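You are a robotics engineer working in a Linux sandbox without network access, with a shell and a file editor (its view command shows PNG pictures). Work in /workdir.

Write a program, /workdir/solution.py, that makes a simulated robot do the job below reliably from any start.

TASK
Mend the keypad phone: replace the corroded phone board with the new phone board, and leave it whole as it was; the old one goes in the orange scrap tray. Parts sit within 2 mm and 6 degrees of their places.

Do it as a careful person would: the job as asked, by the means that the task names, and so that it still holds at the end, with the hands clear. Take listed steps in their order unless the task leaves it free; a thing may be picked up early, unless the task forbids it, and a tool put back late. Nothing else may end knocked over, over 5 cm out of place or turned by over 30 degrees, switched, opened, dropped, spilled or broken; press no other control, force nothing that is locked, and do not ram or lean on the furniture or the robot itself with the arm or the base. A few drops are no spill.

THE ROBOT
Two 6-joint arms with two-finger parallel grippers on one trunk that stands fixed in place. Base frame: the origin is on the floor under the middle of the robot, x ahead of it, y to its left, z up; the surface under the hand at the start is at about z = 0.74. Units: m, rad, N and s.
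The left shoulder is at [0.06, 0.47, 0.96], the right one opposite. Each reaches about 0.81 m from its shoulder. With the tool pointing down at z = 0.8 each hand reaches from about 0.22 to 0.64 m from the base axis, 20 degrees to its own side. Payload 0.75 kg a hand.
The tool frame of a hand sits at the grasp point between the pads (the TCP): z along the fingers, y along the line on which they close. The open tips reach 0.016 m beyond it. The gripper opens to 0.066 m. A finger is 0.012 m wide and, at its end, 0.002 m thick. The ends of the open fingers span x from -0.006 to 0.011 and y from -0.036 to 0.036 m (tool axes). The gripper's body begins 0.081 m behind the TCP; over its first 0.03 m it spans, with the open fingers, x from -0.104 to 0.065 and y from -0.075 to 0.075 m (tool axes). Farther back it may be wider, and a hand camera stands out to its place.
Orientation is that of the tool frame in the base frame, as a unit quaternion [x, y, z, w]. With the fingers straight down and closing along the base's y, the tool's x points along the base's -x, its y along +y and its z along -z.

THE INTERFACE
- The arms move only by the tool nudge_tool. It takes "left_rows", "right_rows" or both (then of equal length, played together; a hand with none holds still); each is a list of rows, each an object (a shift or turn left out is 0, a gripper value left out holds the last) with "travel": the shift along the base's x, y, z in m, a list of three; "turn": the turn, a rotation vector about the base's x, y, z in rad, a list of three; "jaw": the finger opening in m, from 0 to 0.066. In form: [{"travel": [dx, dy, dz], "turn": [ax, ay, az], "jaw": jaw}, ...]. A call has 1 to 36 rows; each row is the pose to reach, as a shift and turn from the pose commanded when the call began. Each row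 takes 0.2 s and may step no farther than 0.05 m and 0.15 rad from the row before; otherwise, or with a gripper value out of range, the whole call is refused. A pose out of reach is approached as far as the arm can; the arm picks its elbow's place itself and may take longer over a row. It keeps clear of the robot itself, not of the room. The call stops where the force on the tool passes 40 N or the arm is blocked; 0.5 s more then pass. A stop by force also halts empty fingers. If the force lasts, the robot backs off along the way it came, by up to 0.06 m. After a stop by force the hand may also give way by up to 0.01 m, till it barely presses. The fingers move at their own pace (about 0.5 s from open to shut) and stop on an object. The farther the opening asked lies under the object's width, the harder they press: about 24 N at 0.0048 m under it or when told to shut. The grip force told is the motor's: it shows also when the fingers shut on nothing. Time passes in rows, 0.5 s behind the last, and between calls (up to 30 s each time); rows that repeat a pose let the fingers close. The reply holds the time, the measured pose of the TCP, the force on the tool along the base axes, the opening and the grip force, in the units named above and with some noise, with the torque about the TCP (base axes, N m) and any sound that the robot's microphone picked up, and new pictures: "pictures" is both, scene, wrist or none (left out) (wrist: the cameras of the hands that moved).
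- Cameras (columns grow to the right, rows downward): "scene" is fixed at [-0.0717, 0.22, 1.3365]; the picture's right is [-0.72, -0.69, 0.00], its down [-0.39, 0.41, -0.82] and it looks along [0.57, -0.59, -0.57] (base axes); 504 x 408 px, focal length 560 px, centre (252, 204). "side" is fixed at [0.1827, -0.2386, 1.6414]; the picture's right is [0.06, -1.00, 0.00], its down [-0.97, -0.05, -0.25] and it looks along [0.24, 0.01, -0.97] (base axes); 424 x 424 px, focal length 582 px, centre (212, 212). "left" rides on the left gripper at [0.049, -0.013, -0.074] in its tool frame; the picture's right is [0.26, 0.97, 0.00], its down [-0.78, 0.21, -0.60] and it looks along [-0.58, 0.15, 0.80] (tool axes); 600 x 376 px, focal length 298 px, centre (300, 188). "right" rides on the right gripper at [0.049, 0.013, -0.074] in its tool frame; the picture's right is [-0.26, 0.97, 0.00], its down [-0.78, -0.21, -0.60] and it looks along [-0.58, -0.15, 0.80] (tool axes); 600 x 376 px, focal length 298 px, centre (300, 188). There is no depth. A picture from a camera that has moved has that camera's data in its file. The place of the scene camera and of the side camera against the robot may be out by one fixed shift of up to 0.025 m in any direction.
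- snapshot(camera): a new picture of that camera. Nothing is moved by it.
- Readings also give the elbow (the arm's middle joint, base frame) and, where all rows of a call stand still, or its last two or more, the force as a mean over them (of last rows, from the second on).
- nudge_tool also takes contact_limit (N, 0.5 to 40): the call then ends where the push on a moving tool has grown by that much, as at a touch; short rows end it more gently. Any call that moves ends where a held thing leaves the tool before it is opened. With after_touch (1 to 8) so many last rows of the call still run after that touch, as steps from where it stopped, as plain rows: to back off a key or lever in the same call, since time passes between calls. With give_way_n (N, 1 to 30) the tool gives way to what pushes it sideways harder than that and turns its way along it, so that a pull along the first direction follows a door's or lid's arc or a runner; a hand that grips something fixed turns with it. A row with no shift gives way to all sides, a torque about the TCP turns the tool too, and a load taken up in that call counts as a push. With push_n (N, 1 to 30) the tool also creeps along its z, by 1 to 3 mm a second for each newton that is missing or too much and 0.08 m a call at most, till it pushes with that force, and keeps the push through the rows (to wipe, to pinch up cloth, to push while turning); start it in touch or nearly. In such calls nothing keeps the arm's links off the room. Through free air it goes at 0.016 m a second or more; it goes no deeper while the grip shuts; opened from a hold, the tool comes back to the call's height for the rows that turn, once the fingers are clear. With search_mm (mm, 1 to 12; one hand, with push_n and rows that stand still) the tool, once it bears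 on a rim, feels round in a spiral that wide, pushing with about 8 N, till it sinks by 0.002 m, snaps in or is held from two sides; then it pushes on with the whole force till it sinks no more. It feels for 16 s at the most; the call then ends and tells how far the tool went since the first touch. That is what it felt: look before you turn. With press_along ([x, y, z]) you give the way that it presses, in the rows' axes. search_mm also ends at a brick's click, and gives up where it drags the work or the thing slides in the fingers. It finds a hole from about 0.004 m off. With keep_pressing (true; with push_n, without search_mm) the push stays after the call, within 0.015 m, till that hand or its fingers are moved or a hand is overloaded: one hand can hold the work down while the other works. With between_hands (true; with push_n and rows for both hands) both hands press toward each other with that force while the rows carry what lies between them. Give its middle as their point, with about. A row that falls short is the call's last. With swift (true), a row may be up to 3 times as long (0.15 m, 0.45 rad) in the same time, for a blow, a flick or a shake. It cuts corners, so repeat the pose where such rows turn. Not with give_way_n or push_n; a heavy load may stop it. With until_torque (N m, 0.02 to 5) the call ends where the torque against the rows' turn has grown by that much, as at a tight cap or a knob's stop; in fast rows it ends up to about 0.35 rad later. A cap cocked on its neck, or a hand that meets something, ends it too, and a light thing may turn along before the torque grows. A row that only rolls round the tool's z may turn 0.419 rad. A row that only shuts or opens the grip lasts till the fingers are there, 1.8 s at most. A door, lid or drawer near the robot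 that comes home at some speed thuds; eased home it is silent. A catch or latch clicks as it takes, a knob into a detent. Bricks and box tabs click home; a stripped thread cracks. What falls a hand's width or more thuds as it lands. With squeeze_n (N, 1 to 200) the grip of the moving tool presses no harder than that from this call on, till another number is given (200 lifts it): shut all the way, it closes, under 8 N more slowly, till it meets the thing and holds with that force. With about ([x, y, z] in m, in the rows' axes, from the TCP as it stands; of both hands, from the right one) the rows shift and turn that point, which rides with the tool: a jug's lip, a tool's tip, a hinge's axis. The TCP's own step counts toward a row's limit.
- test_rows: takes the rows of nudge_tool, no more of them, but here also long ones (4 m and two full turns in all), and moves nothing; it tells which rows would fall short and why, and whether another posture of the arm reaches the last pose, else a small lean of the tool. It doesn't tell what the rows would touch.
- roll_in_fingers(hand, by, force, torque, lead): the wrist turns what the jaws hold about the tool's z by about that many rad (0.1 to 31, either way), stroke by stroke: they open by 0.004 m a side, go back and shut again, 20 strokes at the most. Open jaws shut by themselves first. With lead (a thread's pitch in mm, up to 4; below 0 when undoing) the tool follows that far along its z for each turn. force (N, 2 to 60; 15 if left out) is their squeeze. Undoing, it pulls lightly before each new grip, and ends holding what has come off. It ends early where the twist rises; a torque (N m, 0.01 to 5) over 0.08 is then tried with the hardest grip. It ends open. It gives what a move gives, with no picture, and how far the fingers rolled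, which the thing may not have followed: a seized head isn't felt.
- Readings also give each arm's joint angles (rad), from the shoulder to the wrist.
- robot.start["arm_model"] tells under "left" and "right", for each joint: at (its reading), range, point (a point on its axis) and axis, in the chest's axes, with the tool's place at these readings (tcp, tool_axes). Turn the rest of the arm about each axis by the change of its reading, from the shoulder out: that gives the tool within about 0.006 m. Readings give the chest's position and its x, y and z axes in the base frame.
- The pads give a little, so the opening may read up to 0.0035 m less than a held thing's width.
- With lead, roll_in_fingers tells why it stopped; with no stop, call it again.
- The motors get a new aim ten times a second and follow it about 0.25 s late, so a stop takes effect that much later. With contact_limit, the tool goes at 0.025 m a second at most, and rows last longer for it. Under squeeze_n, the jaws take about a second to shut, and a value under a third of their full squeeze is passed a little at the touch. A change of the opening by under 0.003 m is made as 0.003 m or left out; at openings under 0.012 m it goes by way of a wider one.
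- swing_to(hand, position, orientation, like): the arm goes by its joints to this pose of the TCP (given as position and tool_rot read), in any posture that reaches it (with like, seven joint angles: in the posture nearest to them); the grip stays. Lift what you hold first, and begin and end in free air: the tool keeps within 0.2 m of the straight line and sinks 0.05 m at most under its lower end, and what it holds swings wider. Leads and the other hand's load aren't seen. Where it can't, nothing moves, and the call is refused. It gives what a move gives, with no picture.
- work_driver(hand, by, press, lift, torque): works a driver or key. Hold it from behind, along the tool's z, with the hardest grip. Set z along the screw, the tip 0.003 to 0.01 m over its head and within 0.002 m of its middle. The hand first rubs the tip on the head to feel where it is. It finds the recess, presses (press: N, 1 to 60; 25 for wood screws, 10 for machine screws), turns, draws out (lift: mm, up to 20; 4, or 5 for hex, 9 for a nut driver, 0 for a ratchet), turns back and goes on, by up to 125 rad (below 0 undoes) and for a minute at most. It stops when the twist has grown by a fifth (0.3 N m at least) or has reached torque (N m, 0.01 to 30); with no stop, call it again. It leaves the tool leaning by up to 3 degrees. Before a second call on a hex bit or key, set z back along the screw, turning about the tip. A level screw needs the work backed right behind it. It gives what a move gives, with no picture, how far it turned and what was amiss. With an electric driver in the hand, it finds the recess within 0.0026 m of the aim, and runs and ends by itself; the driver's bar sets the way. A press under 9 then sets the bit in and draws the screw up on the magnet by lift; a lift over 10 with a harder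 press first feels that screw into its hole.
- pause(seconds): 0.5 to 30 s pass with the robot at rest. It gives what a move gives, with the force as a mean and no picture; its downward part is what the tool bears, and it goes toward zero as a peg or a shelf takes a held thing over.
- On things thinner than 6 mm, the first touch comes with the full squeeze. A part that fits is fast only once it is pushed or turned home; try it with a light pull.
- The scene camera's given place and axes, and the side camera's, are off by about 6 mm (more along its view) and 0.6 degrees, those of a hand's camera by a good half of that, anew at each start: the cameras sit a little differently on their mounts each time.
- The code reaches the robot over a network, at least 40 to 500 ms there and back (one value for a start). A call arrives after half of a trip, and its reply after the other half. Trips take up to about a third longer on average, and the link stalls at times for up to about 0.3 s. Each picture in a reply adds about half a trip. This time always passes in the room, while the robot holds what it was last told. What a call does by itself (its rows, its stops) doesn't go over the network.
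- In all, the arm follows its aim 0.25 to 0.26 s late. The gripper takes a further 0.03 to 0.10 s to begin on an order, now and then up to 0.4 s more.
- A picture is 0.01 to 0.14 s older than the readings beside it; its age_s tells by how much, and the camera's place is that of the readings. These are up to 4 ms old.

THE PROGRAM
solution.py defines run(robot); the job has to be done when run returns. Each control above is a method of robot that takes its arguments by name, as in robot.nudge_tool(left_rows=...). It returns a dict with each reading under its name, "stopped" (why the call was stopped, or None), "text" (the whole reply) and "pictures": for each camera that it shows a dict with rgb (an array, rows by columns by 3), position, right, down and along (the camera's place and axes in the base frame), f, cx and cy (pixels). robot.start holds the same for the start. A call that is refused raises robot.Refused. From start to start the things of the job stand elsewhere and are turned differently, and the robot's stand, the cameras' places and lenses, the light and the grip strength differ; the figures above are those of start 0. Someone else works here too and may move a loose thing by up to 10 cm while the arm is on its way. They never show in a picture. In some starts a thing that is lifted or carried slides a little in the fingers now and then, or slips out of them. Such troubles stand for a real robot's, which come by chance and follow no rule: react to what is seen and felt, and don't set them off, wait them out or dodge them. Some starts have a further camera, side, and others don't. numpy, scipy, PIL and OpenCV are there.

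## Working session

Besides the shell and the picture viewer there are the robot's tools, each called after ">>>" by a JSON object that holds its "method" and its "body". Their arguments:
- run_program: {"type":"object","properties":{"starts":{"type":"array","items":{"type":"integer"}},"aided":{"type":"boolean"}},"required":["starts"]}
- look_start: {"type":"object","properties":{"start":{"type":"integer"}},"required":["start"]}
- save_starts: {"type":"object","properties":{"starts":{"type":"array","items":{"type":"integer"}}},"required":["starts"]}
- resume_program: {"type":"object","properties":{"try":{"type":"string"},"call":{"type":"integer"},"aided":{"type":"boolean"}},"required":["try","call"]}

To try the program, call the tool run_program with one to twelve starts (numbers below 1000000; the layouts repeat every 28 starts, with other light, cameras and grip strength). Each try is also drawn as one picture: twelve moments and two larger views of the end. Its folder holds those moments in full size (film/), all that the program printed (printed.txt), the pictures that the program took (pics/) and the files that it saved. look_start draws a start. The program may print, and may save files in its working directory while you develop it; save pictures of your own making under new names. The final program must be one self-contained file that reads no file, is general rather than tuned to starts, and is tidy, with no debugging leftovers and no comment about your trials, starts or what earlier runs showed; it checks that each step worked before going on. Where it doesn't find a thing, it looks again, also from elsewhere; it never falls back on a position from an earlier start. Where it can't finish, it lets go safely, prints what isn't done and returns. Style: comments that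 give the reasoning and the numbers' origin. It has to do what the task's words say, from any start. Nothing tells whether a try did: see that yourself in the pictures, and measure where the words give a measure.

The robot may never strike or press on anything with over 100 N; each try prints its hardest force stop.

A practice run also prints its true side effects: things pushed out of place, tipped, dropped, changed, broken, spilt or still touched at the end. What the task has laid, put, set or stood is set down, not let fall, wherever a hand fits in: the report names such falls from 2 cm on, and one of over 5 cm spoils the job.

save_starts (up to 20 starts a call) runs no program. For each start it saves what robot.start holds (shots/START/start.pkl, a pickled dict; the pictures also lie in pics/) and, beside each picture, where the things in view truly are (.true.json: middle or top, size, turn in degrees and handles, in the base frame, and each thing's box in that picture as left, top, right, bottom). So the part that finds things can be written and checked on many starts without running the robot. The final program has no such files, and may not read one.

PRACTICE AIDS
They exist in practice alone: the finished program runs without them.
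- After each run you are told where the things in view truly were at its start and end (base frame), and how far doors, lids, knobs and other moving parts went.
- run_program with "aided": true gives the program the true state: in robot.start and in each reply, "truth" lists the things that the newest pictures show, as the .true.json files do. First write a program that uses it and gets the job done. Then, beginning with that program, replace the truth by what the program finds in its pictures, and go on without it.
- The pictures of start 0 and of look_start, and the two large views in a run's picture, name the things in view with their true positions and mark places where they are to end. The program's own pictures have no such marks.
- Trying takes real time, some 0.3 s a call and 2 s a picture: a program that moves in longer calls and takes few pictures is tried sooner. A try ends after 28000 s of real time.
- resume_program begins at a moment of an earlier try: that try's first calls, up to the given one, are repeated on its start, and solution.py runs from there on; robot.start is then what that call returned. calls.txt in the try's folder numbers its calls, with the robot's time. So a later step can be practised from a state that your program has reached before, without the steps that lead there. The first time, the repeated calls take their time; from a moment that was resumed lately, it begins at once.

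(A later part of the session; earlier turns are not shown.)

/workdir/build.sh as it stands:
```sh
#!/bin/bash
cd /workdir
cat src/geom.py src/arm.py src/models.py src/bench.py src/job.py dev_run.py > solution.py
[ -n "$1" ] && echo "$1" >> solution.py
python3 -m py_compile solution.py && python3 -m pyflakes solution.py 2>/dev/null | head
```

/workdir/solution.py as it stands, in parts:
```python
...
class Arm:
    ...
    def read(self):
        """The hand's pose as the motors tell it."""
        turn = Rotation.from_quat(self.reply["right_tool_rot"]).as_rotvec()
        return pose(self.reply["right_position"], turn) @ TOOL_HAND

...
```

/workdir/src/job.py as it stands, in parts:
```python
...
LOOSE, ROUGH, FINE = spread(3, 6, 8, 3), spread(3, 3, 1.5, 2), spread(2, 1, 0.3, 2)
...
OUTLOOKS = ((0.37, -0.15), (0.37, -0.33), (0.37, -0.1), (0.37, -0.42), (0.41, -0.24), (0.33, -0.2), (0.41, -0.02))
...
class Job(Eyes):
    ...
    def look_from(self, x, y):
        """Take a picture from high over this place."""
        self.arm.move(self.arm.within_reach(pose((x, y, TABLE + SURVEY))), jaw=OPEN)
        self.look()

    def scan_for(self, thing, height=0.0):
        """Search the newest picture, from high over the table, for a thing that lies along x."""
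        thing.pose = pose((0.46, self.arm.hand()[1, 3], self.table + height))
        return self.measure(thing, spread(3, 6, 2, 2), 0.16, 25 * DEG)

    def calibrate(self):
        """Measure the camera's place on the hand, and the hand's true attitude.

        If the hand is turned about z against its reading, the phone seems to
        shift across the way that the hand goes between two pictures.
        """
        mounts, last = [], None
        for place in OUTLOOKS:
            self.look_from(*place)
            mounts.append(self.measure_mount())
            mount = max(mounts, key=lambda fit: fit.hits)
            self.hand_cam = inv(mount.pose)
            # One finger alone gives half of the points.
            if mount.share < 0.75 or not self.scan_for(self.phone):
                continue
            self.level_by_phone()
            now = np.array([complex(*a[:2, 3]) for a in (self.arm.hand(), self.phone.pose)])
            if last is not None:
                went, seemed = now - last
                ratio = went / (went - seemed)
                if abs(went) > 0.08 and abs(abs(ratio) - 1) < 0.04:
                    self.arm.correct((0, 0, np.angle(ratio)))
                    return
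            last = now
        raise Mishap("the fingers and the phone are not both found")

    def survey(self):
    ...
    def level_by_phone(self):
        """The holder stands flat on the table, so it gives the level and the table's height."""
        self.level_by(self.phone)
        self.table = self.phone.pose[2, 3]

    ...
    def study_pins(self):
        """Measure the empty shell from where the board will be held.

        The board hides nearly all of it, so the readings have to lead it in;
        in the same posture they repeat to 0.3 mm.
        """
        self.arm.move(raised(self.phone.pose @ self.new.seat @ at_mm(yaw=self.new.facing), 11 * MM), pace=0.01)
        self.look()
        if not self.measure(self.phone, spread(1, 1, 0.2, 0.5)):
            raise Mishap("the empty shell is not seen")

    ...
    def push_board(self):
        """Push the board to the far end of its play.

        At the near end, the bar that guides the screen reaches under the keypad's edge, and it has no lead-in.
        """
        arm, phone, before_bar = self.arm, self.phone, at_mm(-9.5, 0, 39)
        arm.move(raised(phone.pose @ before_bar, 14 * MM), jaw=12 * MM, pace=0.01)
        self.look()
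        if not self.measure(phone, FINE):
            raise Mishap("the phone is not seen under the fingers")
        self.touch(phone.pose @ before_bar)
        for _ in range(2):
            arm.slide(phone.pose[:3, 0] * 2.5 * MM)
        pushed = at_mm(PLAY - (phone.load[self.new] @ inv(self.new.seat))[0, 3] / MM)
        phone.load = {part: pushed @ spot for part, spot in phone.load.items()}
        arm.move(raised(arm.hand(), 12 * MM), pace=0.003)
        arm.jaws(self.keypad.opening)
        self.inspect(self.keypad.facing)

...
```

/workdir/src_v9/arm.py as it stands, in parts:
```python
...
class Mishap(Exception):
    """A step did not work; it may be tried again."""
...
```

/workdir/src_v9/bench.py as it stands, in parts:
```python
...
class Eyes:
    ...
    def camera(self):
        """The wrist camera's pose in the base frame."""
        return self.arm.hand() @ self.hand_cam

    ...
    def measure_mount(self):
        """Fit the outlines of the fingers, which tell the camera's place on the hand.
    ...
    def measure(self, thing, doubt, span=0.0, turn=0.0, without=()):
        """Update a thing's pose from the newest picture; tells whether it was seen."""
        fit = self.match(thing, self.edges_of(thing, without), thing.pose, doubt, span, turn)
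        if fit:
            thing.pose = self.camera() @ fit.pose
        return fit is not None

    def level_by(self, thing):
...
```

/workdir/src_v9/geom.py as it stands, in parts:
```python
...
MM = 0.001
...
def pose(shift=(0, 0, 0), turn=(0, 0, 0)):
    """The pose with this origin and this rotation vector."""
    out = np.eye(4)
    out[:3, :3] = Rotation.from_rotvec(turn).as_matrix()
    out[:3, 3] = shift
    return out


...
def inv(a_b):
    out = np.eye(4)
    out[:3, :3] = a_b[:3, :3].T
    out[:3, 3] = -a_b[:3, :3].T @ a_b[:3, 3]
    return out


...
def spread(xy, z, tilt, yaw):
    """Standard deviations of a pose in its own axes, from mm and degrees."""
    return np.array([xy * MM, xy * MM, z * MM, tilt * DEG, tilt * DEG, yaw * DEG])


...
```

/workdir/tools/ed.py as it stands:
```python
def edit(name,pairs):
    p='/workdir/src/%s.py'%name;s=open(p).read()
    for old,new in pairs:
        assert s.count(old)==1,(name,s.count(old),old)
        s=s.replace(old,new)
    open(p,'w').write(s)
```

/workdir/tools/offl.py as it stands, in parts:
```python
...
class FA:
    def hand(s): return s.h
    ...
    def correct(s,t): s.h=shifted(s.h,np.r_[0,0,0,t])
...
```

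View /workdir/view/a.png

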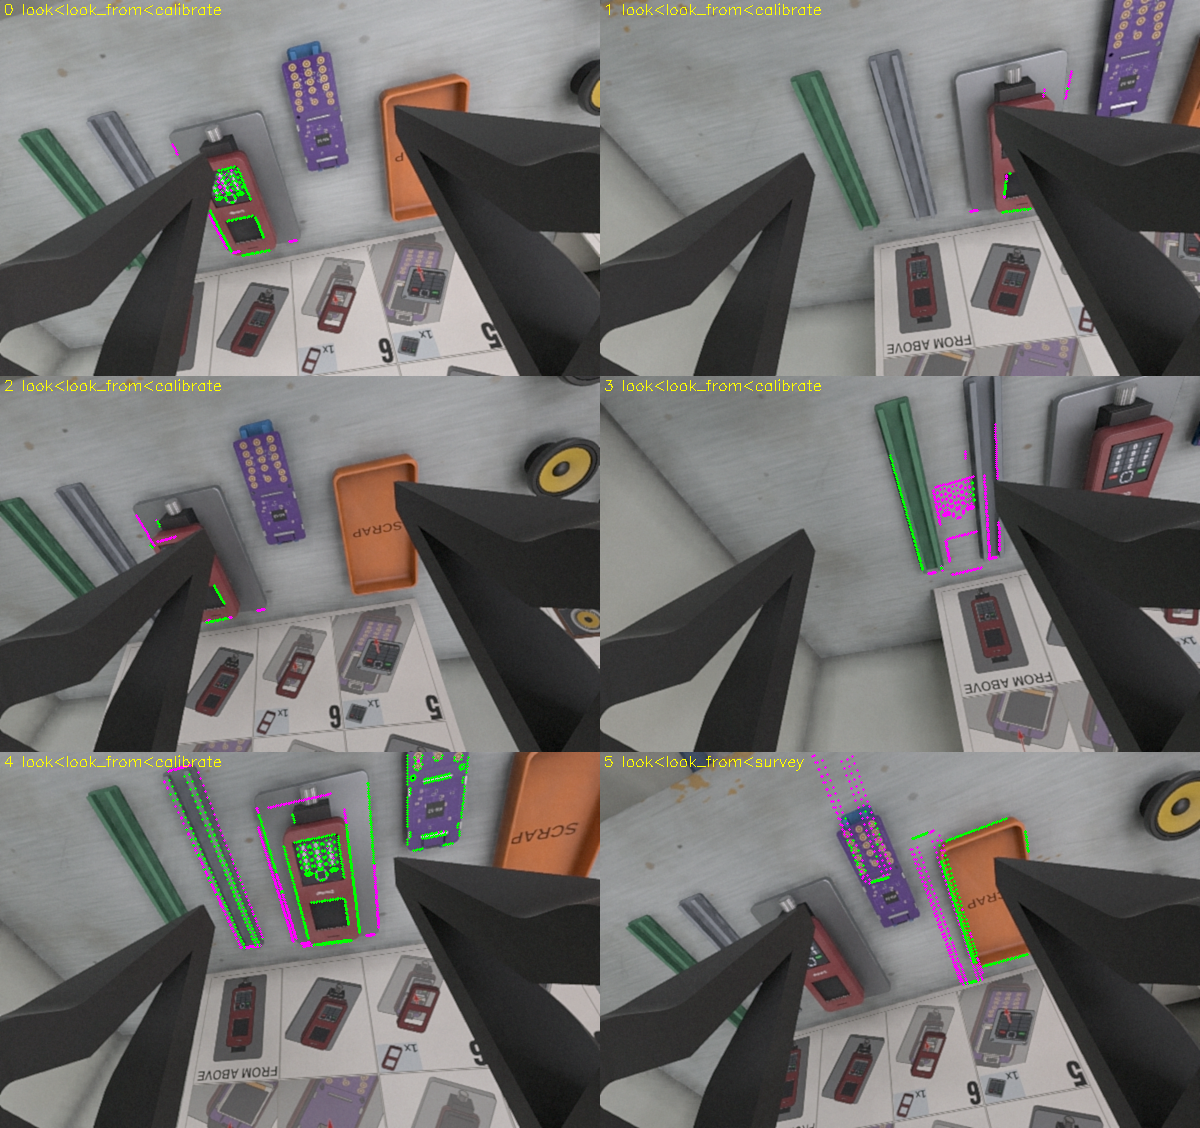

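```bash
cd /workdir; cat src/arm.py; cat dev_run.py; cat tools/offl.py
```

```text
# ---------------------------------------------------------------- the arm
# The hand frame has its origin between the ends of the fingers. With the
# fingers down its axes are the base's: x ahead, y along the jaws, z up.
TOOL_HAND = pose((0.0035, 0, 0.016), (0, math.pi, 0))
OPEN = 0.066
JOINTS = [0, 1, 3, 4, 5, 6]  # the third of the seven readings is no real joint
LIFT, ELBOW, ROLL = 1, 2, 5

# Friction holds each joint until its aim is this far away (rad), and each new
# aim scatters by the second amount; both are measured on single joints.
STICTION = np.array([2.55, 0, 0, 2.9, 2.6, 3.0]) * 1e-3
SCATTER = np.array([1.5, 2.8, 3.3, 2.4, 3.1, 3.0]) * 1e-3
ENCODER_STEP = 1.53e-3
# The friction and the sag of shoulder and elbow grow with the lever on which the
# hand's weight acts (rad per m); a straight line fitted to the joints' readings.
LOADED_STICTION, SAG = 0.027, 0.04
# A descent that meets something ends at this force (N); friction shows up to 5.
GUARD = 12


class Mishap(Exception):
    """A step did not work; it may be tried again."""


class Blocked(Mishap):
    """Something is in the way of the fingers."""


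class TooFar(Mishap):
    """No posture of the arm reaches a pose."""


def gap(a, b):
    """Shift and turn, in the base's axes, that lead from pose a to pose b."""
    return np.r_[b[:3, 3] - a[:3, 3], turn_of(b @ inv(a))]


def shifted(a, step):
    """Pose a after a shift (and turn) in the base's axes."""
    out = a.copy()
    out[:3, 3] += step[:3]
    if len(step) == 6:
        out[:3, :3] = Rotation.from_rotvec(step[3:]).as_matrix() @ a[:3, :3]
    return out


def raised(a, height):
    """Pose a, higher by so much."""
    return shifted(a, (0, 0, height))


class Arm:
    """The right arm, driven so that the fingers come to rest where they are sent."""

    def __init__(self, robot):
        self.robot = robot
        self.reply = robot.start
        model, chest = robot.start["arm_model"]["right"], robot.start["chest position"]
        self.zero = np.array(model["at"])[JOINTS]
        self.points = np.array(model["point"])[JOINTS] + chest
        self.axes = np.array(model["axis"])[JOINTS]
        self.limits = np.array(model["range"])[JOINTS]
        axes = Rotation.from_matrix(np.array(model["tool_axes"]).T)
        self.zero_hand = pose(np.add(model["tcp"], chest), axes.as_rotvec()) @ TOOL_HAND
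        # The joint angles at which the present command would leave no friction.
        self.aim, self.aim_variance = self.joints(), np.full(6, 1e-4)
        self.sounds = []
        # The turn from the hand's attitude as read to its true one. It comes from
        # errors of the joints, so it is kept in axes that turn with the first one.
        self.lean = Rotation.identity()

    def joints(self):
        return np.array(self.reply["right_joint angles"])[JOINTS]

    def read(self):
        """The hand's pose as the motors tell it."""
        turn = Rotation.from_quat(self.reply["right_tool_rot"]).as_rotvec()
        return pose(self.reply["right_position"], turn) @ TOOL_HAND

    def hand(self):
        """The hand's pose with its attitude corrected."""
        return shifted(self.read(), np.r_[0, 0, 0, self.swing().apply(self.lean.as_rotvec())])

    def swing(self):
        return Rotation.from_rotvec((0, 0, self.joints()[0]))

    def correct(self, turn):
        """Note that the hand is truly turned by this much more, about the base's axes."""
        self.lean = Rotation.from_rotvec(self.swing().inv().apply(turn)) * self.lean

    def width(self):
        return self.reply["right_width"]

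    def force(self):
        return np.array(self.reply.get("right_mean force", self.reply["right_ft_force"]))

    def bearing(self):
        """The upward force that the shoulder's lift motor shows, with its friction."""
        lever = self.forward(self.joints())[1][:, LIFT]
        return lever @ np.r_[self.force(), self.reply["right_ft_torque"]] / lever[2]

    def arc(self):
        """The shift of the hand per unit of rise when the lift joint moves alone."""
        lever = self.forward(self.joints())[1][:3, LIFT]
        return lever / lever[2]

    def forward(self, joints):
        """The hand's pose at these joint angles, and its Jacobian."""
        chain, axes, points = np.eye(4), [], []
        for point, axis, angle in zip(self.points, self.axes, joints - self.zero):
            axes.append(chain[:3, :3] @ axis)
            points.append(carry(chain, point))
            chain = chain @ pose(point, axis * angle) @ pose(-point)
        hand = chain @ self.zero_hand
        return hand, np.r_[np.cross(axes, hand[:3, 3] - np.array(points)).T, np.array(axes).T]

    def stiction(self, joints):
        """How far each joint trails its aim in this posture."""
        return STICTION + LOADED_STICTION * abs(self.forward(joints)[1][2])

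    def command(self, aim):
        """The pose of the tool that has to be asked for so that it sags to this aim."""
        return self.forward(aim + SAG * self.forward(aim)[1][2])[0] @ inv(TOOL_HAND)

    def inverse(self, goal, joints):
        """Newton's steps from these joint angles to those of a pose near by."""
        for _ in range(3):
            hand, jacobian = self.forward(joints)
            joints = joints + np.linalg.solve(jacobian, gap(hand, goal))
        return joints

    def solve(self, goal):
        """The joint angles for a pose, with the wrist's roll within half a turn; None if out of reach."""
        joints, now = self.joints(), self.hand()
        joints[ROLL] -= yaw_of(goal) - yaw_of(now)
        begin, goal = self.forward(joints)[0], shifted(self.forward(self.joints())[0], gap(now, goal))
        for share in (0.25, 0.5, 0.75, 1, 1):
            joints = self.inverse(shifted(begin, share * gap(begin, goal)), joints)
        joints[ROLL] = (joints[ROLL] + math.pi) % (2 * math.pi) - math.pi
        free = np.all((joints > self.limits[:, 0] + 0.05) & (joints < self.limits[:, 1] - 0.05))
        # With the elbow straighter than 0.7 rad the hand no longer follows well.
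        if free and joints[ELBOW] > 0.7 and np.linalg.norm(gap(self.forward(joints)[0], goal)) < 1 * MM:
            return joints
        return None

    def within_reach(self, goal):
        """The pose itself or the same with the wrist leaning in, or turned short of its roll's limit."""
        inward = np.cross(goal[:3, 3] - self.points[0], (0, 0, 1))
        inward /= np.linalg.norm(inward)
        for yaw in (0, 10, -10):
            for angle in range(0, 33, 2):
                leaning = shifted(goal @ at_mm(yaw=yaw * DEG), np.r_[0, 0, 0, angle * DEG * inward])
                if self.solve(leaning) is not None:
                    return leaning
        raise TooFar("the hand does not reach its goal")

    def roll_to(self, angle):
        """Turn the last joint alone; it cannot pass the half turn, so no short cut."""
        step = np.eye(6)[ROLL] * (angle - self.aim[ROLL]) / 2
        count = math.ceil(abs(step[ROLL]) / 0.14)  # a row may turn 0.15 rad
        for _ in range(2):
            self.send([self.aim + step * (k + 1) / count for k in (*range(count), count - 1)])

    def send(self, aims, jaw=None, touching=False, **options):
        """Play these joint aims as rows, and update the estimate of the aim."""
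        before, origin = self.joints(), self.command(self.aim)
        rows = []
        for aim in aims:
            step = gap(origin, self.command(aim))
            rows.append({"travel": step[:3].tolist(), "turn": step[3:].tolist()})
            if jaw is not None:
                rows[-1]["jaw"] = float(np.clip(jaw, 0, OPEN))
        try:
            self.reply = self.robot.nudge_tool(right_rows=rows, pictures="none", **options)
        except self.robot.Refused as refusal:
            raise Mishap(f"a move was refused: {refusal}") from refusal
        if self.reply.get("heard"):
            self.sounds.append(self.reply["heard"])
        # A long move changes the sag by about 0.4 % of its length.
        self.aim_variance += 2e-4 ** 2 + (0.004 * np.linalg.norm(aims[-1] - self.aim)) ** 2
        self.aim = aims[-1]
        if self.reply["stopped"] or "out of reach" in self.reply["text"]:
            self.aim, self.aim_variance = self.joints(), np.full(6, 1e-4)
        elif not touching:
            self.learn_aim(self.joints() - before)
        if self.reply["stopped"]:
            raise Blocked("a move was " + self.reply["stopped"])

    def learn_aim(self, went):
        """A Kalman filter for each joint's aim.

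        A joint that moved trails its aim by its stiction. One that stood still
        only tells that its aim is no farther than that, which cuts off the
        tail of the estimate.
        """
        slack, moved = self.aim - self.joints(), abs(went) > ENCODER_STEP / 2
        side = np.sign(np.where(moved, went, slack))
        sigma = np.sqrt(self.aim_variance + (1.35 * SCATTER) ** 2)
        excess = (side * slack - self.stiction(self.joints()) - ~moved * ENCODER_STEP / 2) / sigma
        tail = math.sqrt(2 / math.pi) / special.erfcx(excess.clip(-20) / math.sqrt(2))
        self.aim = self.aim - side * np.where(moved, excess, tail) * self.aim_variance / sigma
        self.aim_variance *= 1 - np.where(moved, 1, tail * (tail - excess)) * self.aim_variance / sigma ** 2

    def path(self, goal, pace):
        """Joint aims along a straight line, each leading its joint by the stiction."""
        step = gap(self.hand(), goal)
        joints = self.joints()
        begin = self.forward(joints)[0]
        count = math.ceil(max(np.linalg.norm(step[:3]) / pace, np.linalg.norm(step[3:]) / 0.08, 1))
        count = min(count, 32)  # a call takes 36 rows
        aims = []
        for k in range(1, count + 1):
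            last, joints = joints, self.inverse(shifted(begin, step * k / count), joints)
            lead = ((joints - last) * count / SCATTER / 2).clip(-1, 1)
            aims.append(joints + lead * self.stiction(joints))
        return aims

    def move(self, goal, pace=0.025, **options):
        """Go straight to a pose, by pace in each row; two more rows let the arm catch up."""
        aims = self.path(goal, pace)
        self.send(aims + aims[-1:] * 2, **options)

    def settle(self, goal, xy=0.5 * MM, z=1.5 * MM, turn=0.6 * DEG, along=(0, 0, 1), tries=12):
        """Creep up to a pose, moving only those joints that are worth their scatter.

        The hand may end up to z higher or lower, on the line of direction along.
        """
        way = gap(self.hand(), goal)
        if np.linalg.norm(way[:3]) > 10 * MM or np.linalg.norm(way[3:]) > 5 * DEG:
            self.move(goal, pace=0.01, contact_limit=GUARD)
        scale = np.eye(6)
        scale[:2, 2] = -np.array(along[:2])
        scale /= np.array([xy, xy, z, turn, turn, turn])[:, None]
        for _ in range(tries):
            if self.bearing() > 6:
                raise Blocked("the hand bears on something")
            error = scale @ gap(self.hand(), goal)
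            if np.all(abs(error) <= 1):
                break
            joints = self.joints()
            jacobian = scale @ self.forward(joints)[1]
            risk = np.sum((0.6 * SCATTER * jacobian) ** 2, 0)
            best = (math.inf, None)
            for code in range(1, 64):  # each choice among the six joints
                used = (code >> np.arange(6)) & 1 == 1
                step = np.zeros(6)
                step[used] = np.linalg.lstsq(jacobian[:, used], error, rcond=None)[0]
                cost = np.sum((error - jacobian @ step) ** 2) + risk[used].sum()
                best = min(best, (cost, step), key=lambda pair: pair[0])
            step = best[1]
            self.send([joints + step + np.sign(step) * (self.stiction(joints) - 0.7 * SCATTER)] * 2)

    def sink(self, depth):
        """Aim this far under the hand by the lift joint alone.

        Friction holds the other joints, so the hand keeps to one known arc.
        """
        aim = self.joints()
        step = -depth / self.forward(aim)[1][2, LIFT]
        aim[LIFT] += step + np.sign(step) * self.stiction(aim)[LIFT]
        self.send([aim] * 3, touching=True)

    def deepen(self, depth):
        """Lower the aim farther along that arc."""
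        step = -depth / self.forward(self.aim)[1][2, LIFT]
        self.send([self.aim + step * np.eye(6)[LIFT]] * 3, touching=True)

    def press(self, depth):
        """Lower the aim straight down; on something firm each mm adds about 1.6 N."""
        self.send([self.inverse(raised(self.forward(self.aim)[0], -depth), self.aim)] * 3, touching=True)

    def slide(self, shift):
        """Aim sideways, while the lift joint keeps up its pressure."""
        joints = self.joints()
        step = np.linalg.solve(self.forward(joints)[1], np.r_[shift[:2], 0, 0, 0, 0])
        aim = joints + step + (step / SCATTER).clip(-1, 1) * self.stiction(joints)
        aim[LIFT] = self.aim[LIFT] + step[LIFT]
        self.send([aim] * 3, touching=True)

    def relax(self):
        """Aim at where the hand is, so that it presses on nothing."""
        self.send([self.joints()] * 2, touching=True)

    def jaws(self, opening, **options):
        """Open or shut the fingers; under squeeze_n that takes about a second, or six rows."""
        self.send([self.aim] * 6, jaw=opening, touching=True, **options)


# ======== dev wrapper
import pickle,sys,traceback,os,time
np.set_printoptions(suppress=True,linewidth=200,precision=2)
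OUT=open('out.txt','w')
def say(*a): print(*a,file=OUT,flush=True)
def s6(T):
    s=six(T) if np.ndim(T)==2 else T
    return '[%s|%s]'%(' '.join('%.1f'%v for v in s[:3]*1e3),' '.join('%.1f'%v for v in s[3:]/DEG))
class Rec:
    def __init__(s,robot): s.r=robot;s.start=robot.start;s.Refused=robot.Refused;s.log=[];s.n0=0;s.pic=None
    def __getattr__(s,n):
        def f(*a,**k):
            drop=n=='nudge_tool' and J and J.held and K-1 in DROPS and 'right_rows' in k and np.linalg.norm(k['right_rows'][-1]['travel'][:2])>0.05
            if drop:
                d=DROPS.pop(K-1);rows=k['right_rows'];end=np.array(rows[-1]['travel']);d=d*MM if d>1 else d*np.linalg.norm(end);u=min(d/np.linalg.norm(end),1);m=max(1,round(u*(len(rows)-2)))
                tu=np.array(rows[-1]['turn']);new=[dict(travel=(end*u*(j+1)/m).tolist(),turn=(tu*u*(j+1)/m).tolist()) for j in range(m)]
                new+=[dict(travel=(end*f).tolist(),turn=(tu*f).tolist(),jaw=min(J.held.width+8*MM,OPEN)) for f in np.minimum(u+np.array([1,2,2,2])*0.025/np.linalg.norm(end),1)]
                say('DROP',J.held.name,d);k['right_rows']=new;r=s.r.nudge_tool(**k);s.log.append((n,k,{}))
                k=dict(right_rows=[dict(jaw=0.0)]*3,pictures='none')
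            r=getattr(s.r,n)(*a,**k)
            if drop: r['stopped']='dropped for practice'
            s.log.append((n,k,{a:b for a,b in r.items() if a!='pictures'}))
            if r.get('pictures'): s.pic=r['pictures']
            if r.get('heard') or r.get('stopped'): say('   !!',s.n0+len(s.log),r.get('heard'),r.get('stopped'))
            return r
        return f
SHOTS=[];J=None
def N(): return J.robot.n0+len(J.robot.log)
def chain():
    f=sys._getframe(2);o=[]
    while f:
        n=f.f_code.co_name
        if n in('bring','run'):break
        if n=='<lambda>' or n=='<genexpr>': f=f.f_back;continue
        if not n.startswith('w_'):o.append(n)
        f=f.f_back
    return '<'.join(o[:3])
def wrap(cls,name):
    def deco(g):
        orig=getattr(cls,name)
        def w_(s,*a,**k): return g(orig,s,*a,**k)
        setattr(cls,name,w_)
    return deco
_V=View.__init__
def w_init(s,p):
    _V(s,p)
    if J is not None: SHOTS.append(dict(tag=chain(),pic=dict(p,rgb=np.array(p['rgb'])),hand=J.arm.hand(),read=J.arm.read(),w=J.arm.width(),hand_cam=J.hand_cam,call=N(),fits=[],gain=J.gain))
View.__init__=w_init
FITS=[]
@wrap(Eyes,'accepts')
def w_acc(o,s,th,f,sp):
    r=o(s,th,f,sp);FITS.append((f,r));return r
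@wrap(Eyes,'match')
def w_match(o,s,th,edges,guess,*a,**k):
    FITS.clear();t=time.process_time();r=o(s,th,edges,guess,*a,**k)
    f=r or max((f for f,_ in FITS),key=lambda f:f.hits*f.share);T=s.camera()@f.pose
    SHOTS[-1]['fits'].append((edges.astype(np.float32),f.pose,np.packbits(s.view.hidden)));SHOTS[-1]['gain']=s.gain
    say('  #%d c%d %s %s %d %.2f'%(len(SHOTS)-1,N(),chain(),th.name,f.hits,f.share),'' if r else 'BAD','d',s6(inv(guess)@T),'hand',s6(np.r_[carry(inv(T),s.arm.hand()[:3,3]),turn_of(inv(T)@s.arm.hand()@at_mm(yaw=math.pi*(s.arm.hand()[0,0]*T[0,0]<0)))]),'sd [','%.1fs'%(time.process_time()-t))
    return r
@wrap(Eyes,'measure_mount')
def w_mm(o,s):
    f=o(s);say('  mount',f.hits,s6(HAND_CAM@f.pose));return f
@wrap(Arm,'settle')
def w_settle(o,s,goal,*a,**k):
    n=N();e=gap(goal,s.hand());r=o(s,goal,*a,**k);say('    settle %d calls'%(N()-n),s6(e),'->',s6(gap(goal,s.hand())),'b %.1f'%s.bearing());return r
@wrap(Arm,'move')
def w_move(o,s,goal,*a,**k):
    e=gap(s.hand(),goal);r=o(s,goal,*a,**k);say('    move c%d'%N(),chain(),s6(e),'err',s6(gap(goal,s.hand())),'b %.1f w %.1f'%(s.bearing(),s.width()*1e3));return r
@wrap(Arm,'sink')
def w_sink(o,s,d):
    h=s.hand();r=o(s,d);say('    sink c%d %.1f'%(N(),d*1e3),s6(gap(h,s.hand())),'b %.1f'%s.bearing());return r
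@wrap(Arm,'jaws')
def w_jaws(o,s,*a,**k):
    h=s.hand();r=o(s,*a,**k);say('    jaws c%d'%N(),s6(gap(h,s.hand())),'w %.1f g %.1f b %.1f'%(s.width()*1e3,s.reply['right_grasp_force'],s.bearing()));return r
@wrap(Arm,'press')
def w_press(o,s,d):
    h=s.hand();r=o(s,d);say('    press c%d'%N(),s6(gap(h,s.hand())),'b %.1f'%s.bearing());return r
@wrap(Arm,'deepen')
def w_deepen(o,s,d):
    h=s.hand();r=o(s,d);say('    deepen c%d'%N(),s6(gap(h,s.hand())),'b %.1f'%s.bearing());return r
@wrap(Arm,'slide')
def w_rub(o,s,d):
    h=s.hand();r=o(s,d);say('    slide c%d'%N(),d[:2]*1e3,s6(gap(h,s.hand())),'b %.1f'%s.bearing());return r
@wrap(Arm,'correct')
def w_corr(o,s,t):
    o(s,t)
    if t[2]: say('  YAW %.2f'%(t[2]/DEG))
@wrap(Job,'see_seat')
def w_off(o,s,part):
    r=o(s,part)
    if s.held: say('  OFF c%d'%N(),part.name,s6(inv(s.phone.pose@s.home(part))@part.pose),'b %.1f'%s.arm.bearing())
@wrap(Job,'feel_under')
def w_feel(o,s,part):
    z=part.pose[2,3];o(s,part);say('  FELT %.1f'%((part.pose[2,3]-z)*1e3),part.name)
@wrap(Job,'seated')
def w_seated(o,s,part):
    r=o(s,part);off=inv(s.phone.pose@s.home(part))@part.pose
    say('  SEATED',r,'held' if s.held else 'free','%.2f'%(1e3*np.max(carry(off,part.corners)[:,2]-part.corners[:,2])),part.name,s6(off));return r
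CL=[]
@wrap(Job,'clearance')
def w_cl(o,s,p,w):
    r=o(s,p,w)
    if len(p) in(156,186): CL.append(r)
    return r
@wrap(Job,'choose_hold')
def w_ch(o,s,form):
    CL.clear();o(s,form);f=form.chosen_facing
    say('  HOLD',form.name,form.hold_number,form.failed_holds,'first %.1f best %.1f'%(CL[0]*1e3,max(CL)*1e3) if CL else '',s6(inv(s.phone.pose)@form.pose),'' if f is None else 'yaw %.0f lean %.0f'%(yaw_of(f)/DEG,math.acos(min(f[2,2],1))/DEG))
_print=print
def print(*a,**k):
    if 'file' not in k: say('PRINT c%d'%N(),*a)
    _print(*[str(x)[:90] for x in a],**k)
def checkpoint(k):
    st={a:(b.pose,{p.name:v for p,v in b.load.items()}) if isinstance(b,Thing) else [p.name for p in b] if isinstance(b,list) else b for a,b in vars(J).items() if a not in('robot','arm','view','held','on_board','stray','overview')}
    pickle.dump(dict(k=k,n=N(),st=st,aim=J.arm.aim,var=J.arm.aim_variance,lean=J.arm.lean.as_rotvec(),model=J.robot.start['arm_model'],q=J.arm.joints(),clock=J.arm.reply['clock']),open('cp%d.pkl'%k,'wb'))
    say('CHECKPOINT',k,'call',N())
def restore(robot):
    import glob
    q=np.array(robot.start['right_joint angles'])[JOINTS];best=None
    for f in sorted(glob.glob('/workdir/runs/*/cp*.pkl')):
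        c=pickle.load(open(f,'rb'));d=abs(c['q']-q).max()+abs(c['clock']-robot.start['clock'])*1e-5
        if best is None or d<=best[0]: best=d,c,f
    say('restore',best[2],best[0]);return best[1]
_run=run;K=0;CP=None
@wrap(Job,'__init__')
def w_jinit(o,s,robot):
    global J
    o(s,robot);J=s
@wrap(Job,'prepare')
def w_prepare(o,s):
    c=CP
    if not c: return o(s)
    names={t.name:t for t in vars(J).values() if isinstance(t,Thing)}
    for a,b in c['st'].items():
        t=getattr(J,a,None)
        if isinstance(t,Thing): t.pose=b[0];t.load={names[n]:v for n,v in b[1].items()}
        else: setattr(J,a,[names[n] for n in b] if isinstance(b,list) else b)
    J.arm.aim=c['aim'];J.arm.aim_variance=c['var'];J.arm.lean=Rotation.from_rotvec(c['lean'])
class Halt(Exception): pass
@wrap(Job,'bring')
def w_bring(o,s,action,part):
    global K
    if not J.held: J.arm.relax();checkpoint(K)
    if K>=STOP: J.withdraw();raise Halt()
    say('STEP',K,part.name);K+=1
    return o(s,action,part)
def run(robot):
    global K,CP
    rec=Rec(robot);t0=time.time()
    if robot.start['clock']>1:
        CP=restore(robot);robot.start['arm_model']=CP['model'];rec.n0=CP['n'];K=CP['k']
    try: _run(rec)
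    except Halt: pass
    except Exception as e:
        say(traceback.format_exc());print('CRASH',repr(e)[:200])
    finally:
        print('calls',N(),'pics',len(SHOTS),'%ds'%(time.time()-t0))
        pickle.dump(SHOTS,open('shots.pkl','wb'));pickle.dump(rec.log,open('log.pkl','wb'))
STOP=99
RNG=np.random.default_rng(os.getpid()+int(time.time()))
DROPS={}   # step -> distance (mm) into the first long carry at which the jaws are opened, to practise recovery
import sys,json,pickle,cv2,numpy as np
sys.path.insert(0,'/workdir')
src=''.join(open(f'/workdir/src/{n}.py').read() for n in('geom','arm','models','bench','job'))
exec(src,globals())
np.set_printoptions(suppress=True,linewidth=200,precision=2)
def s6(T):
    s=six(T) if np.ndim(T)==2 else T
    return '[%s|%s]'%(' '.join('%.1f'%v for v in s[:3]*1e3),' '.join('%.1f'%v for v in s[3:]/DEG))
class FA:
    def hand(s): return s.h
    def width(s): return s.w
    def correct(s,t): s.h=shifted(s.h,np.r_[0,0,0,t])
class FR:
    def snapshot(s,camera): return dict(pictures=dict(right=s.p))
def make():
    global Arm
    Arm=lambda r:FA()
    return Job(FR())
def load(J,run,n,w):
    d=json.load(open(f'/workdir/runs/{run}/pics/{n:03d}_right.json'))
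    d['rgb']=cv2.imread(f'/workdir/runs/{run}/pics/{n:03d}_right.png')[...,::-1]
    if 'f' not in d: d['f']=d['focal_px'];d['cx'],d['cy']=d['centre_px']
    J.robot.p=d;T=np.eye(4);T[:3,3]=d['position'];T[:3,:3]=np.array([d['right'],d['down'],d['along']]).T
    u,_,v=np.linalg.svd(T[:3,:3]);T[:3,:3]=u@v
    J.arm.h=T@inv(J.hand_cam);J.arm.w=w*MM;J.look()
```

```bash
cd /workdir; for d in runs/06[1-9]* runs/070*; do [ -f $d/out.txt ] || continue; h=$(grep "calibrate phone" $d/out.txt | awk '{printf "%s/%s%s ", $5,$6,($7=="BAD"?"B":"")}'); y=$(grep YAW $d/out.txt); sp=$(grep -m1 "study_pins<fit phone" $d/out.txt | sed 's/.*phone//; s/hand.*//'); echo "$(basename $d) $h $y  |$sp"; done
```

```text
061_start100 301/0.96 96/1.00    YAW 2.04  | 203 0.97  d [0.5 0.9 -0.4|-0.0 0.1 0.3] 
061_start101 360/0.99 256/0.98    YAW 4.19  | 210 0.96  d [0.1 0.2 0.3|-0.2 -0.1 -0.4] 
061_start102 319/0.98 259/0.97    YAW -0.94  | 199 0.99  d [0.4 -1.4 0.4|-0.1 -0.1 0.1] 
061_start103 314/0.96 283/0.97    YAW -4.66  | 222 0.97  d [-0.4 0.6 0.1|0.1 0.1 0.3] 
061_start104 382/0.90 246/0.97    YAW -0.65  | 209 1.00  d [0.2 -0.1 0.1|-0.4 -0.1 -0.5] 
061_start105 321/0.99 271/0.95    YAW -2.22  | 203 0.96  d [0.2 0.2 -0.0|0.1 0.1 0.3] 
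061_start106 266/0.86 56/0.77 67/0.60B 167/0.30B 536/0.92 417/0.84    YAW -0.30  | 212 0.99  d [-0.2 -0.9 -0.0|-0.1 0.1 0.2] 
061_start107 354/0.98 263/0.94    YAW 1.43  | 223 0.99  d [-0.1 -0.5 0.1|-0.1 -0.0 -0.2] 
061_start108 310/0.96 236/0.95    YAW 1.54  | 200 1.00  d [0.3 0.4 -0.3|0.1 0.2 0.2] 
061_start109 294/0.99 274/0.96    YAW -4.93  | 208 1.00  d [0.1 -1.1 -0.1|0.0 0.1 0.1] 
061_start110 343/0.99 271/0.98    YAW 2.35  | 213 0.99  d [0.0 -1.0 0.4|-0.2 -0.1 -0.4] 
061_start111 268/0.88 41/0.69B 131/0.32B 85/0.23B 526/0.89    YAW 0.88  | 214 0.96  d [0.2 0.6 0.4|0.1 -0.0 0.3] 
062_start112 338/0.96 236/0.95    YAW -4.20  | 202 1.00  d [-0.5 -1.0 -0.2|0.1 0.1 0.1] 
062_start113 289/0.95 135/0.95    YAW 4.42  | 204 1.00  d [0.2 -0.9 0.6|-0.3 -0.0 -0.3] 
062_start114 326/0.97 246/0.94    YAW 7.04  | 216 0.98  d [-0.2 -1.1 0.3|-0.1 0.0 0.0] 
062_start115 307/0.82 111/0.90    YAW -4.06  | 248 0.93  d [-0.4 0.2 -0.3|-0.0 0.2 0.3] 
062_start116 310/0.96 252/0.92    YAW -4.56  | 200 0.99  d [0.3 -0.5 0.2|-0.1 -0.1 -0.0] 
062_start117 309/0.96 240/0.91    YAW 3.42  | 209 0.99  d [0.3 0.0 -0.1|-0.1 -0.0 0.1] 
062_start118 286/0.79 191/0.84    YAW -1.86  |
062_start119 324/0.93 197/0.89    YAW 6.69  | 203 1.00  d [0.1 -0.6 0.1|-0.1 -0.1 -0.1] 
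062_start120 348/0.99 276/0.98    YAW 3.70  | 214 0.96  d [-0.4 0.5 -0.0|-0.1 -0.0 -0.2] 
062_start121 335/0.98 262/0.93    YAW 1.35  | 217 1.00  d [-0.4 -0.4 0.3|-0.2 -0.0 -0.1] 
062_start122 299/1.00 257/0.94    YAW -3.51  | 206 0.98  d [0.4 -0.8 0.0|-0.1 0.0 -0.0] 
062_start123 404/0.96 227/0.96    YAW 1.77  | 207 0.98  d [0.6 -1.3 0.3|-0.4 -0.1 -0.6] 
064_start118 305/0.84 208/0.88    YAW -2.04  | 204 0.99  d [-0.3 -0.3 -0.0|-0.2 0.0 -0.1] 
064_start124 397/0.98 269/0.97    YAW -1.14  | 212 0.98  d [0.2 0.3 0.3|-0.3 -0.1 -0.2] 
064_start125 277/0.87 292/0.94    YAW -1.70  | 220 0.97  d [-0.4 1.5 -0.3|0.0 0.0 0.4] 
064_start126 325/0.98 275/0.96    YAW -2.94  | 215 0.96  d [-0.1 0.8 0.2|-0.0 0.1 0.3] 
064_start127 300/0.85 220/0.88    YAW 0.01  | 204 0.98  d [-0.1 0.3 0.2|-0.0 -0.0 -0.1] 
064_start128 288/0.95 167/0.32B 127/0.28B 106/0.24B 554/0.95    YAW 0.15  | 200 0.98  d [0.1 -0.4 0.4|-0.0 -0.0 0.2] 
064_start129 335/0.91 265/0.91    YAW 3.98  | 217 0.98  d [-0.1 0.0 -0.0|-0.2 -0.0 -0.4] 
064_start130 298/0.89 264/0.96    YAW -1.12  | 191 0.98  d [-0.0 -1.4 0.3|-0.2 -0.0 0.1] 
064_start131 274/0.79 237/0.86    YAW -5.70  | 205 0.99  d [-0.3 0.2 -0.0|0.0 0.1 0.3] 
064_start132 420/0.99 217/0.96    YAW -0.56  | 205 1.00  d [-0.2 0.3 -0.2|-0.2 -0.1 -0.5] 
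064_start133 320/0.98 272/0.94    YAW -1.45  | 216 0.99  d [0.3 1.3 0.2|0.3 0.1 0.3] 
064_start134 291/0.94 40/0.56B 160/0.34B 156/0.29B 556/0.98    YAW 0.27  | 217 1.00  d [-0.1 -0.2 -0.1|0.1 0.1 0.2] 
065_start135 333/0.98 267/0.96    YAW 1.29  | 211 0.97  d [0.1 -0.6 0.4|-0.2 -0.1 -0.2] 
065_start136 284/0.91 244/0.90    YAW 1.16  | 211 0.98  d [-0.1 -0.2 -0.1|-0.0 0.0 0.1] 
065_start137 280/0.93 268/0.97    YAW -4.51  | 206 0.97  d [0.4 -0.6 -0.1|-0.1 -0.0 -0.0] 
065_start138 306/0.89 255/0.90    YAW 2.33  | 217 0.98  d [0.0 -0.8 -0.0|-0.2 -0.1 -0.3] 
065_start139 307/0.90 44/0.62B 68/0.97 157/0.29B 556/0.94    YAW 3.34  | 211 0.95  d [0.4 2.6 0.1|0.1 0.1 0.4] 
065_start140 359/0.99 271/0.96    YAW -2.14  | 210 0.98  d [-0.3 0.5 0.2|-0.2 -0.0 0.0] 
065_start141 263/0.95 85/1.00    YAW 4.45  | 210 1.00  d [0.1 -0.7 0.3|-0.2 -0.1 -0.3] 
065_start142 330/0.98 215/0.92    YAW 7.58  | 201 0.99  d [-0.1 -0.6 0.3|-0.2 -0.0 -0.2] 
065_start143 360/0.95 139/0.26B 96/0.77 166/0.31B 539/0.95    YAW -3.11  | 211 0.98  d [-0.1 1.0 0.1|-0.0 0.2 0.2] 
065_start144 319/0.98 278/0.98    YAW -4.80  | 203 0.98  d [0.7 -0.6 0.2|-0.2 -0.0 -0.1] 
065_start145 322/0.99 271/0.98    YAW 3.68  | 207 0.98  d [0.1 0.3 0.1|-0.1 0.1 0.1] 
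065_start146 339/0.97 283/0.97    YAW -1.61  | 214 0.97  d [-0.4 -0.1 -0.3|-0.0 0.0 0.1] 
066_start146    |
067_start146 338/0.96 280/0.96    YAW -1.57  | 220 0.97  d [-0.7 -0.2 0.1|-0.1 -0.0 0.0] 
067_start147 333/0.95 268/0.92    YAW 6.82  | 218 0.99  d [-0.2 -0.3 -0.0|-0.1 0.0 -0.2] 
067_start148 360/1.00 261/0.97    YAW 3.55  | 217 0.98  d [-0.5 0.1 -0.0|-0.1 -0.1 -0.0] 
067_start149 337/0.99 279/0.98    YAW 1.53  | 214 0.99  d [-0.6 -0.4 -0.1|-0.1 0.0 -0.2] 
067_start150 307/0.95 263/0.95    YAW -3.97  | 204 0.98  d [0.2 -0.9 0.1|-0.1 0.0 0.0] 
067_start151 362/0.99 268/0.97    YAW 1.83  | 205 0.94  d [0.7 -1.5 0.7|-0.3 -0.2 -0.8] 
067_start152 326/0.86 221/0.84    YAW -1.48  | 209 0.99  d [-0.2 0.0 0.1|-0.3 -0.1 -0.3] 
067_start153 328/0.98 277/0.96    YAW -1.41  | 215 0.98  d [-0.4 1.4 0.0|-0.0 0.1 0.5] 
067_start154 323/0.98 273/0.95    YAW -2.80  | 220 0.98  d [-0.1 1.1 0.3|0.0 0.0 0.2] 
067_start155 346/0.95 261/0.97    YAW 0.41  | 208 0.98  d [0.1 0.3 0.3|-0.2 -0.0 -0.1] 
067_start156 250/0.79 80/0.92    YAW 2.25  | 212 0.96  d [0.2 1.2 0.0|-0.0 0.1 0.4] 
067_start157 360/0.99 245/0.99    YAW 3.92  | 211 0.98  d [-0.1 -0.0 0.1|-0.2 -0.1 -0.2] 
069_start170 333/0.99 232/0.95    YAW 7.28  | 207 1.00  d [-0.8 -1.0 0.2|-0.2 0.0 -0.2] 
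069_start171 358/0.95 151/0.28B 116/0.81 129/0.25B 555/0.94    YAW -3.38  | 199 0.98  d [-0.7 0.6 -0.2|-0.0 0.1 0.1] 
069_start172 300/0.89 258/0.91    YAW -4.96  | 206 0.99  d [0.2 -0.1 0.1|-0.1 -0.0 -0.0] 
069_start173 317/0.99 268/0.94    YAW 3.09  | 207 0.99  d [0.2 -0.4 0.0|-0.2 0.0 0.2] 
069_start174 340/0.98 264/0.96    YAW -1.72  | 207 0.98  d [0.3 -0.1 0.1|-0.1 0.0 -0.0] 
069_start175 329/0.95 224/0.91    YAW 6.92  | 205 0.96  d [-0.2 -0.2 0.5|-0.2 0.0 -0.3] 
069_start176 365/0.99 266/0.96    YAW 3.48  | 214 0.99  d [-0.7 0.3 -0.2|-0.1 -0.0 -0.2] 
069_start177 330/0.97 221/0.96    YAW 1.28  | 202 1.00  d [-0.5 -0.8 -0.1|-0.1 -0.0 -0.0] 
069_start178 311/0.96 248/0.95    YAW -3.90  | 202 0.98  d [-0.0 -0.9 0.3|-0.0 0.0 0.1] 
069_start179 304/0.80 233/0.87    YAW 1.97  | 199 0.93  d [0.4 -1.4 0.1|-0.3 -0.1 -0.7] 
069_start180 397/0.98 253/0.95    YAW -1.16  | 208 0.98  d [-0.1 -0.1 -0.0|-0.2 -0.1 -0.4] 
069_start181 298/0.97 261/0.93    YAW -1.65  | 213 0.96  d [-0.2 1.5 0.3|0.0 0.1 0.3] 
070_start178 306/0.95 249/0.97    YAW -3.70  | 198 0.99  d [0.2 -0.9 0.3|-0.0 0.0 -0.0] 
070_start182 319/0.98 277/0.96    YAW -2.87  | 224 0.97  d [0.1 1.1 0.0|0.0 0.0 0.3] 
070_start183 329/0.99 277/0.98    YAW 0.70  | 209 0.97  d [-0.3 0.3 0.2|-0.0 -0.0 -0.1] 
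070_start184 290/0.91 47/0.65B 78/0.77 149/0.32B 540/0.92    YAW 8.00  | 65 0.31 BAD d [-0.7 0.7 0.7|0.0 -0.0 -0.0] 
070_start185 339/0.96 190/0.88    YAW 4.19  | 207 0.98  d [-0.2 0.2 -0.1|-0.1 -0.1 -0.3] 
070_start186 320/0.97 262/0.97    YAW -2.52  | 203 0.99  d [-0.2 -2.4 -0.0|-0.1 -0.0 0.0] 
070_start187 313/0.99 273/0.98    YAW -4.55  | 216 0.97  d [-0.6 0.9 0.2|0.1 0.2 0.3] 
070_start188 419/0.99 263/0.94    YAW -0.42  | 208 0.98  d [0.0 0.2 -0.3|-0.3 -0.1 -0.5] 
070_start189 263/0.93 262/0.93    YAW -0.74  | 204 0.97  d [0.1 1.1 0.3|-0.0 -0.0 0.4] 
070_start190 259/0.87 120/0.21B 62/0.72B 88/0.28B 498/0.85    YAW -0.07  | 213 1.00  d [0.1 -0.4 0.1|-0.1 -0.1 0.2] 
070_start191 349/0.96 243/0.91    YAW 1.07  | 213 1.00  d [-0.5 -0.7 0.2|-0.2 -0.0 -0.3] 
070_start192 316/0.96 273/0.95    YAW 1.25  | 210 0.97  d [-0.1 0.0 0.5|-0.1 0.1 0.2] 
```

```bash
cd /workdir; cp -r src src_v10; cd tools; cat > e1.py <<'EOF'
from ed import edit
edit('job',[('''        mounts, last = [], None
        for place in OUTLOOKS:
            self.look_from(*place)
            mounts.append(self.measure_mount())
            mount = max(mounts, key=lambda fit: fit.hits)
            self.hand_cam = inv(mount.pose)
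            # One finger alone gives half of the points.
            if mount.share < 0.75 or not self.scan_for(self.phone):
                continue
            self.level_by_phone()
            now = np.array([complex(*a[:2, 3]) for a in (self.arm.hand(), self.phone.pose)])
            if last is not None:
                went, seemed = now - last
                ratio = went / (went - seemed)
                if abs(went) > 0.08 and abs(abs(ratio) - 1) < 0.04:
                    self.arm.correct((0, 0, np.angle(ratio)))
                    return
            last = now
        raise Mishap("the fingers and the phone are not both found")
''','''        mounts, last, places = [], None, list(OUTLOOKS)
        while places and len(mounts) < 12:
            self.look_from(*places.pop(0))
            mounts.append(self.measure_mount())
            mount = max(mounts, key=lambda fit: fit.hits)
            self.hand_cam = inv(mount.pose)
            # One finger alone gives half of the mount's points. Half hidden by one,
            # the phone gives under 150 points, and its tilt may be 5 degrees off.
            fit = mount.share > 0.75 and self.scan_for(self.phone)
            if not fit or fit.hits < 170:
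                continue
            self.level_by_phone()
            now = np.array([complex(*a[:2, 3]) for a in (self.arm.hand(), self.phone.pose)])
            if last is not None:
                went, seemed = now - last
                ratio = went / (went - seemed)
                if abs(went) > 0.08 and abs(abs(ratio) - 1) < 0.04:
                    self.arm.correct((0, 0, np.angle(ratio)))
                    return
            last = now
            # The next picture is from the phone's other side, and so near that it shows above the fingers.
            side = math.copysign(1, (now[1] - now[0]).imag)
            places[:0] = [self.phone.pose[:2, 3] + (-0.075, side * aside) for aside in (0.085, 0.04)]
        raise Mishap("the fingers and the phone are not both found")
'''),
('''        if not self.measure(self.phone, spread(1, 1, 0.2, 0.5)):
''','''        if not self.measure(self.phone, spread(1, 1, 0.2, 0.5), 8 * MM):
'''),
('''        if not self.measure(phone, FINE):
            raise Mishap("the phone is not seen under the fingers")''','''        if not self.measure(phone, FINE, 8 * MM):
            raise Mishap("the phone is not seen under the fingers")'''),
])
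edit('bench',[('''        """Update a thing's pose from the newest picture; tells whether it was seen."""''','''        """Update a thing's pose from the newest picture; gives the fit if it was seen."""'''),
('''            thing.pose = self.camera() @ fit.pose
        return fit is not None
''','''            thing.pose = self.camera() @ fit.pose
        return fit
''')])
EOF
python3 e1.py; cd ..; grep -n "seen = \|self.measure(" src/job.py; grep -n -B3 -A12 "PRINT" runs/070_start185/out.txt | cut -c1-170 | head -70
```

```text
96:        return self.measure(thing, spread(3, 6, 2, 2), 0.16, 25 * DEG)
153:        if thing is self.phone and thing.load and self.measure(thing, doubt, span, turn):
155:        return self.measure(thing, doubt, span, turn, without=thing.load)
164:            self.measure(form, FINE)
336:            if self.measure(part, FINE, 3 * MM, 5 * DEG) and np.linalg.norm(gap(expected, part.pose)[:2]) < 3 * MM:
357:            self.measure(self.phone, FINE)
551:        if not self.measure(part, ROUGH, 8 * MM, 5 * DEG) or (part is self.old and not self.in_tray(part)):
602:        self.measure(phone, doubt, without=phone.load)
634:        if not self.measure(self.phone, spread(1, 1, 0.2, 0.5), 8 * MM):
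643:            seen = fit is not None
645:            seen = self.measure(phone, FINE, without=(phone,) if part in (self.screen, self.earpiece) else ())
725:        if not self.measure(phone, FINE, 8 * MM):
319-  #73 c448 measure<spot<follow earpiece 48 1.00  d [0.0 0.4 -0.0|0.0 -0.0 0.3] hand [-0.4 -1.5 67.0|1.0 -0.8 -0.6] sd [ 0.1s
320-    move c449 grip<pick<fit [-0.3 0.5 -58.2|-1.0 0.8 0.6] err [-0.2 0.7 -0.1|-0.0 -0.1 0.1] b -0.3 w 26.5
321-  #74 c450 measure<spot<follow earpiece 0 0.00 BAD d [-0.0 0.0 0.0|0.0 -0.0 0.0] hand [-0.2 0.7 8.8|-0.0 -0.1 0.1] sd [ 0.1s
322:PRINT c450 the earpiece is not seen under the fingers
323-    jaws c452 [0.2 0.2 0.2|0.0 0.0 0.0] w 26.5 g 0.1 b -0.8
324-    move c453 travel<recover [0.0 0.0 58.7|0.0 0.0 0.0] err [1.6 0.5 0.7|-0.2 -0.0 0.0] b -1.7 w 26.5
325-    move c454 travel<recover [-1.6 -0.5 -0.7|1.3 -0.5 -0.0] err [1.4 0.8 0.5|0.5 0.1 -0.2] b -0.4 w 26.5
326-    move c455 travel<visit<inspect [147.8 -0.4 -0.5|-0.5 -0.1 0.0] err [0.3 -0.7 2.7|-0.0 0.3 -0.0] b -0.3 w 26.5
327-  #75 c456 measure<spot<follow phone 499 0.93  d [-0.0 0.1 -0.0|0.0 0.0 -0.1] hand [40.3 -0.8 72.8|-0.0 0.3 0.0] sd [ 0.5s
328-  #75 c456 measure<inspect<fit phone 168 0.97  d [-0.0 0.0 -0.1|-0.0 -0.1 -0.0] hand [40.4 -0.8 72.8|0.0 0.4 0.0] sd [ 0.0s
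329-  #75 c456 inspect<fit new board 203 0.88  d [-0.7 -0.4 -0.0|-0.0 -0.1 0.0] hand [45.6 -0.4 36.2|0.0 0.5 0.0] sd [ 0.1s
330-  #75 c456 inspect<fit screen 124 0.85  d [0.1 -0.3 -0.1|-0.1 0.4 0.3] hand [19.0 -0.2 32.4|0.1 0.1 -0.2] sd [ 0.1s
331-  SEATED True free 0.05 screen [0.1 -0.3 -0.1|-0.1 0.4 0.3]
332-    move c457 travel<visit<locate [-149.7 -0.8 -2.8|-0.0 -0.4 0.1] err [1.0 2.5 -0.3|0.0 -0.4 0.2] b -0.4 w 26.5
333-  #76 c458 measure<spot<follow earpiece 0 0.00 BAD d [-0.0 0.0 0.0|0.0 -0.0 -0.0] hand [0.4 1.3 67.5|1.0 -1.0 0.2] sd [ 0.1s
334-    move c459 travel<overlook<seek_by_change [0.0 0.0 120.3|0.0 0.0 0.0] err [1.0 0.7 0.8|0.4 -0.4 0.0] b -1.5 w 26.5
--
552-    move c679 snap_home [0.0 0.0 15.0|0.0 0.0 0.0] err [0.5 -0.1 0.2|-0.1 0.1 0.2] b -1.9 w 4.1
553-    move c681 travel<withdraw [0.0 0.0 69.0|0.0 0.0 0.0] err [0.2 -0.9 1.3|-0.1 -0.3 0.0] b -1.3 w 4.1
554-    move c682 travel<withdraw [-0.2 0.9 -1.3|0.1 0.3 -0.0] err [-0.7 0.9 1.5|0.5 0.0 0.1] b -0.7 w 4.1
555:PRINT c682 The phone is mended and the old board is in the tray.
556:PRINT c682 calls 682 pics 122 708s
```

```bash
cd /workdir; ./build.sh; python3 -c "import ast;ast.parse(open('solution.py').read())"
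```

```text
(no output)
```

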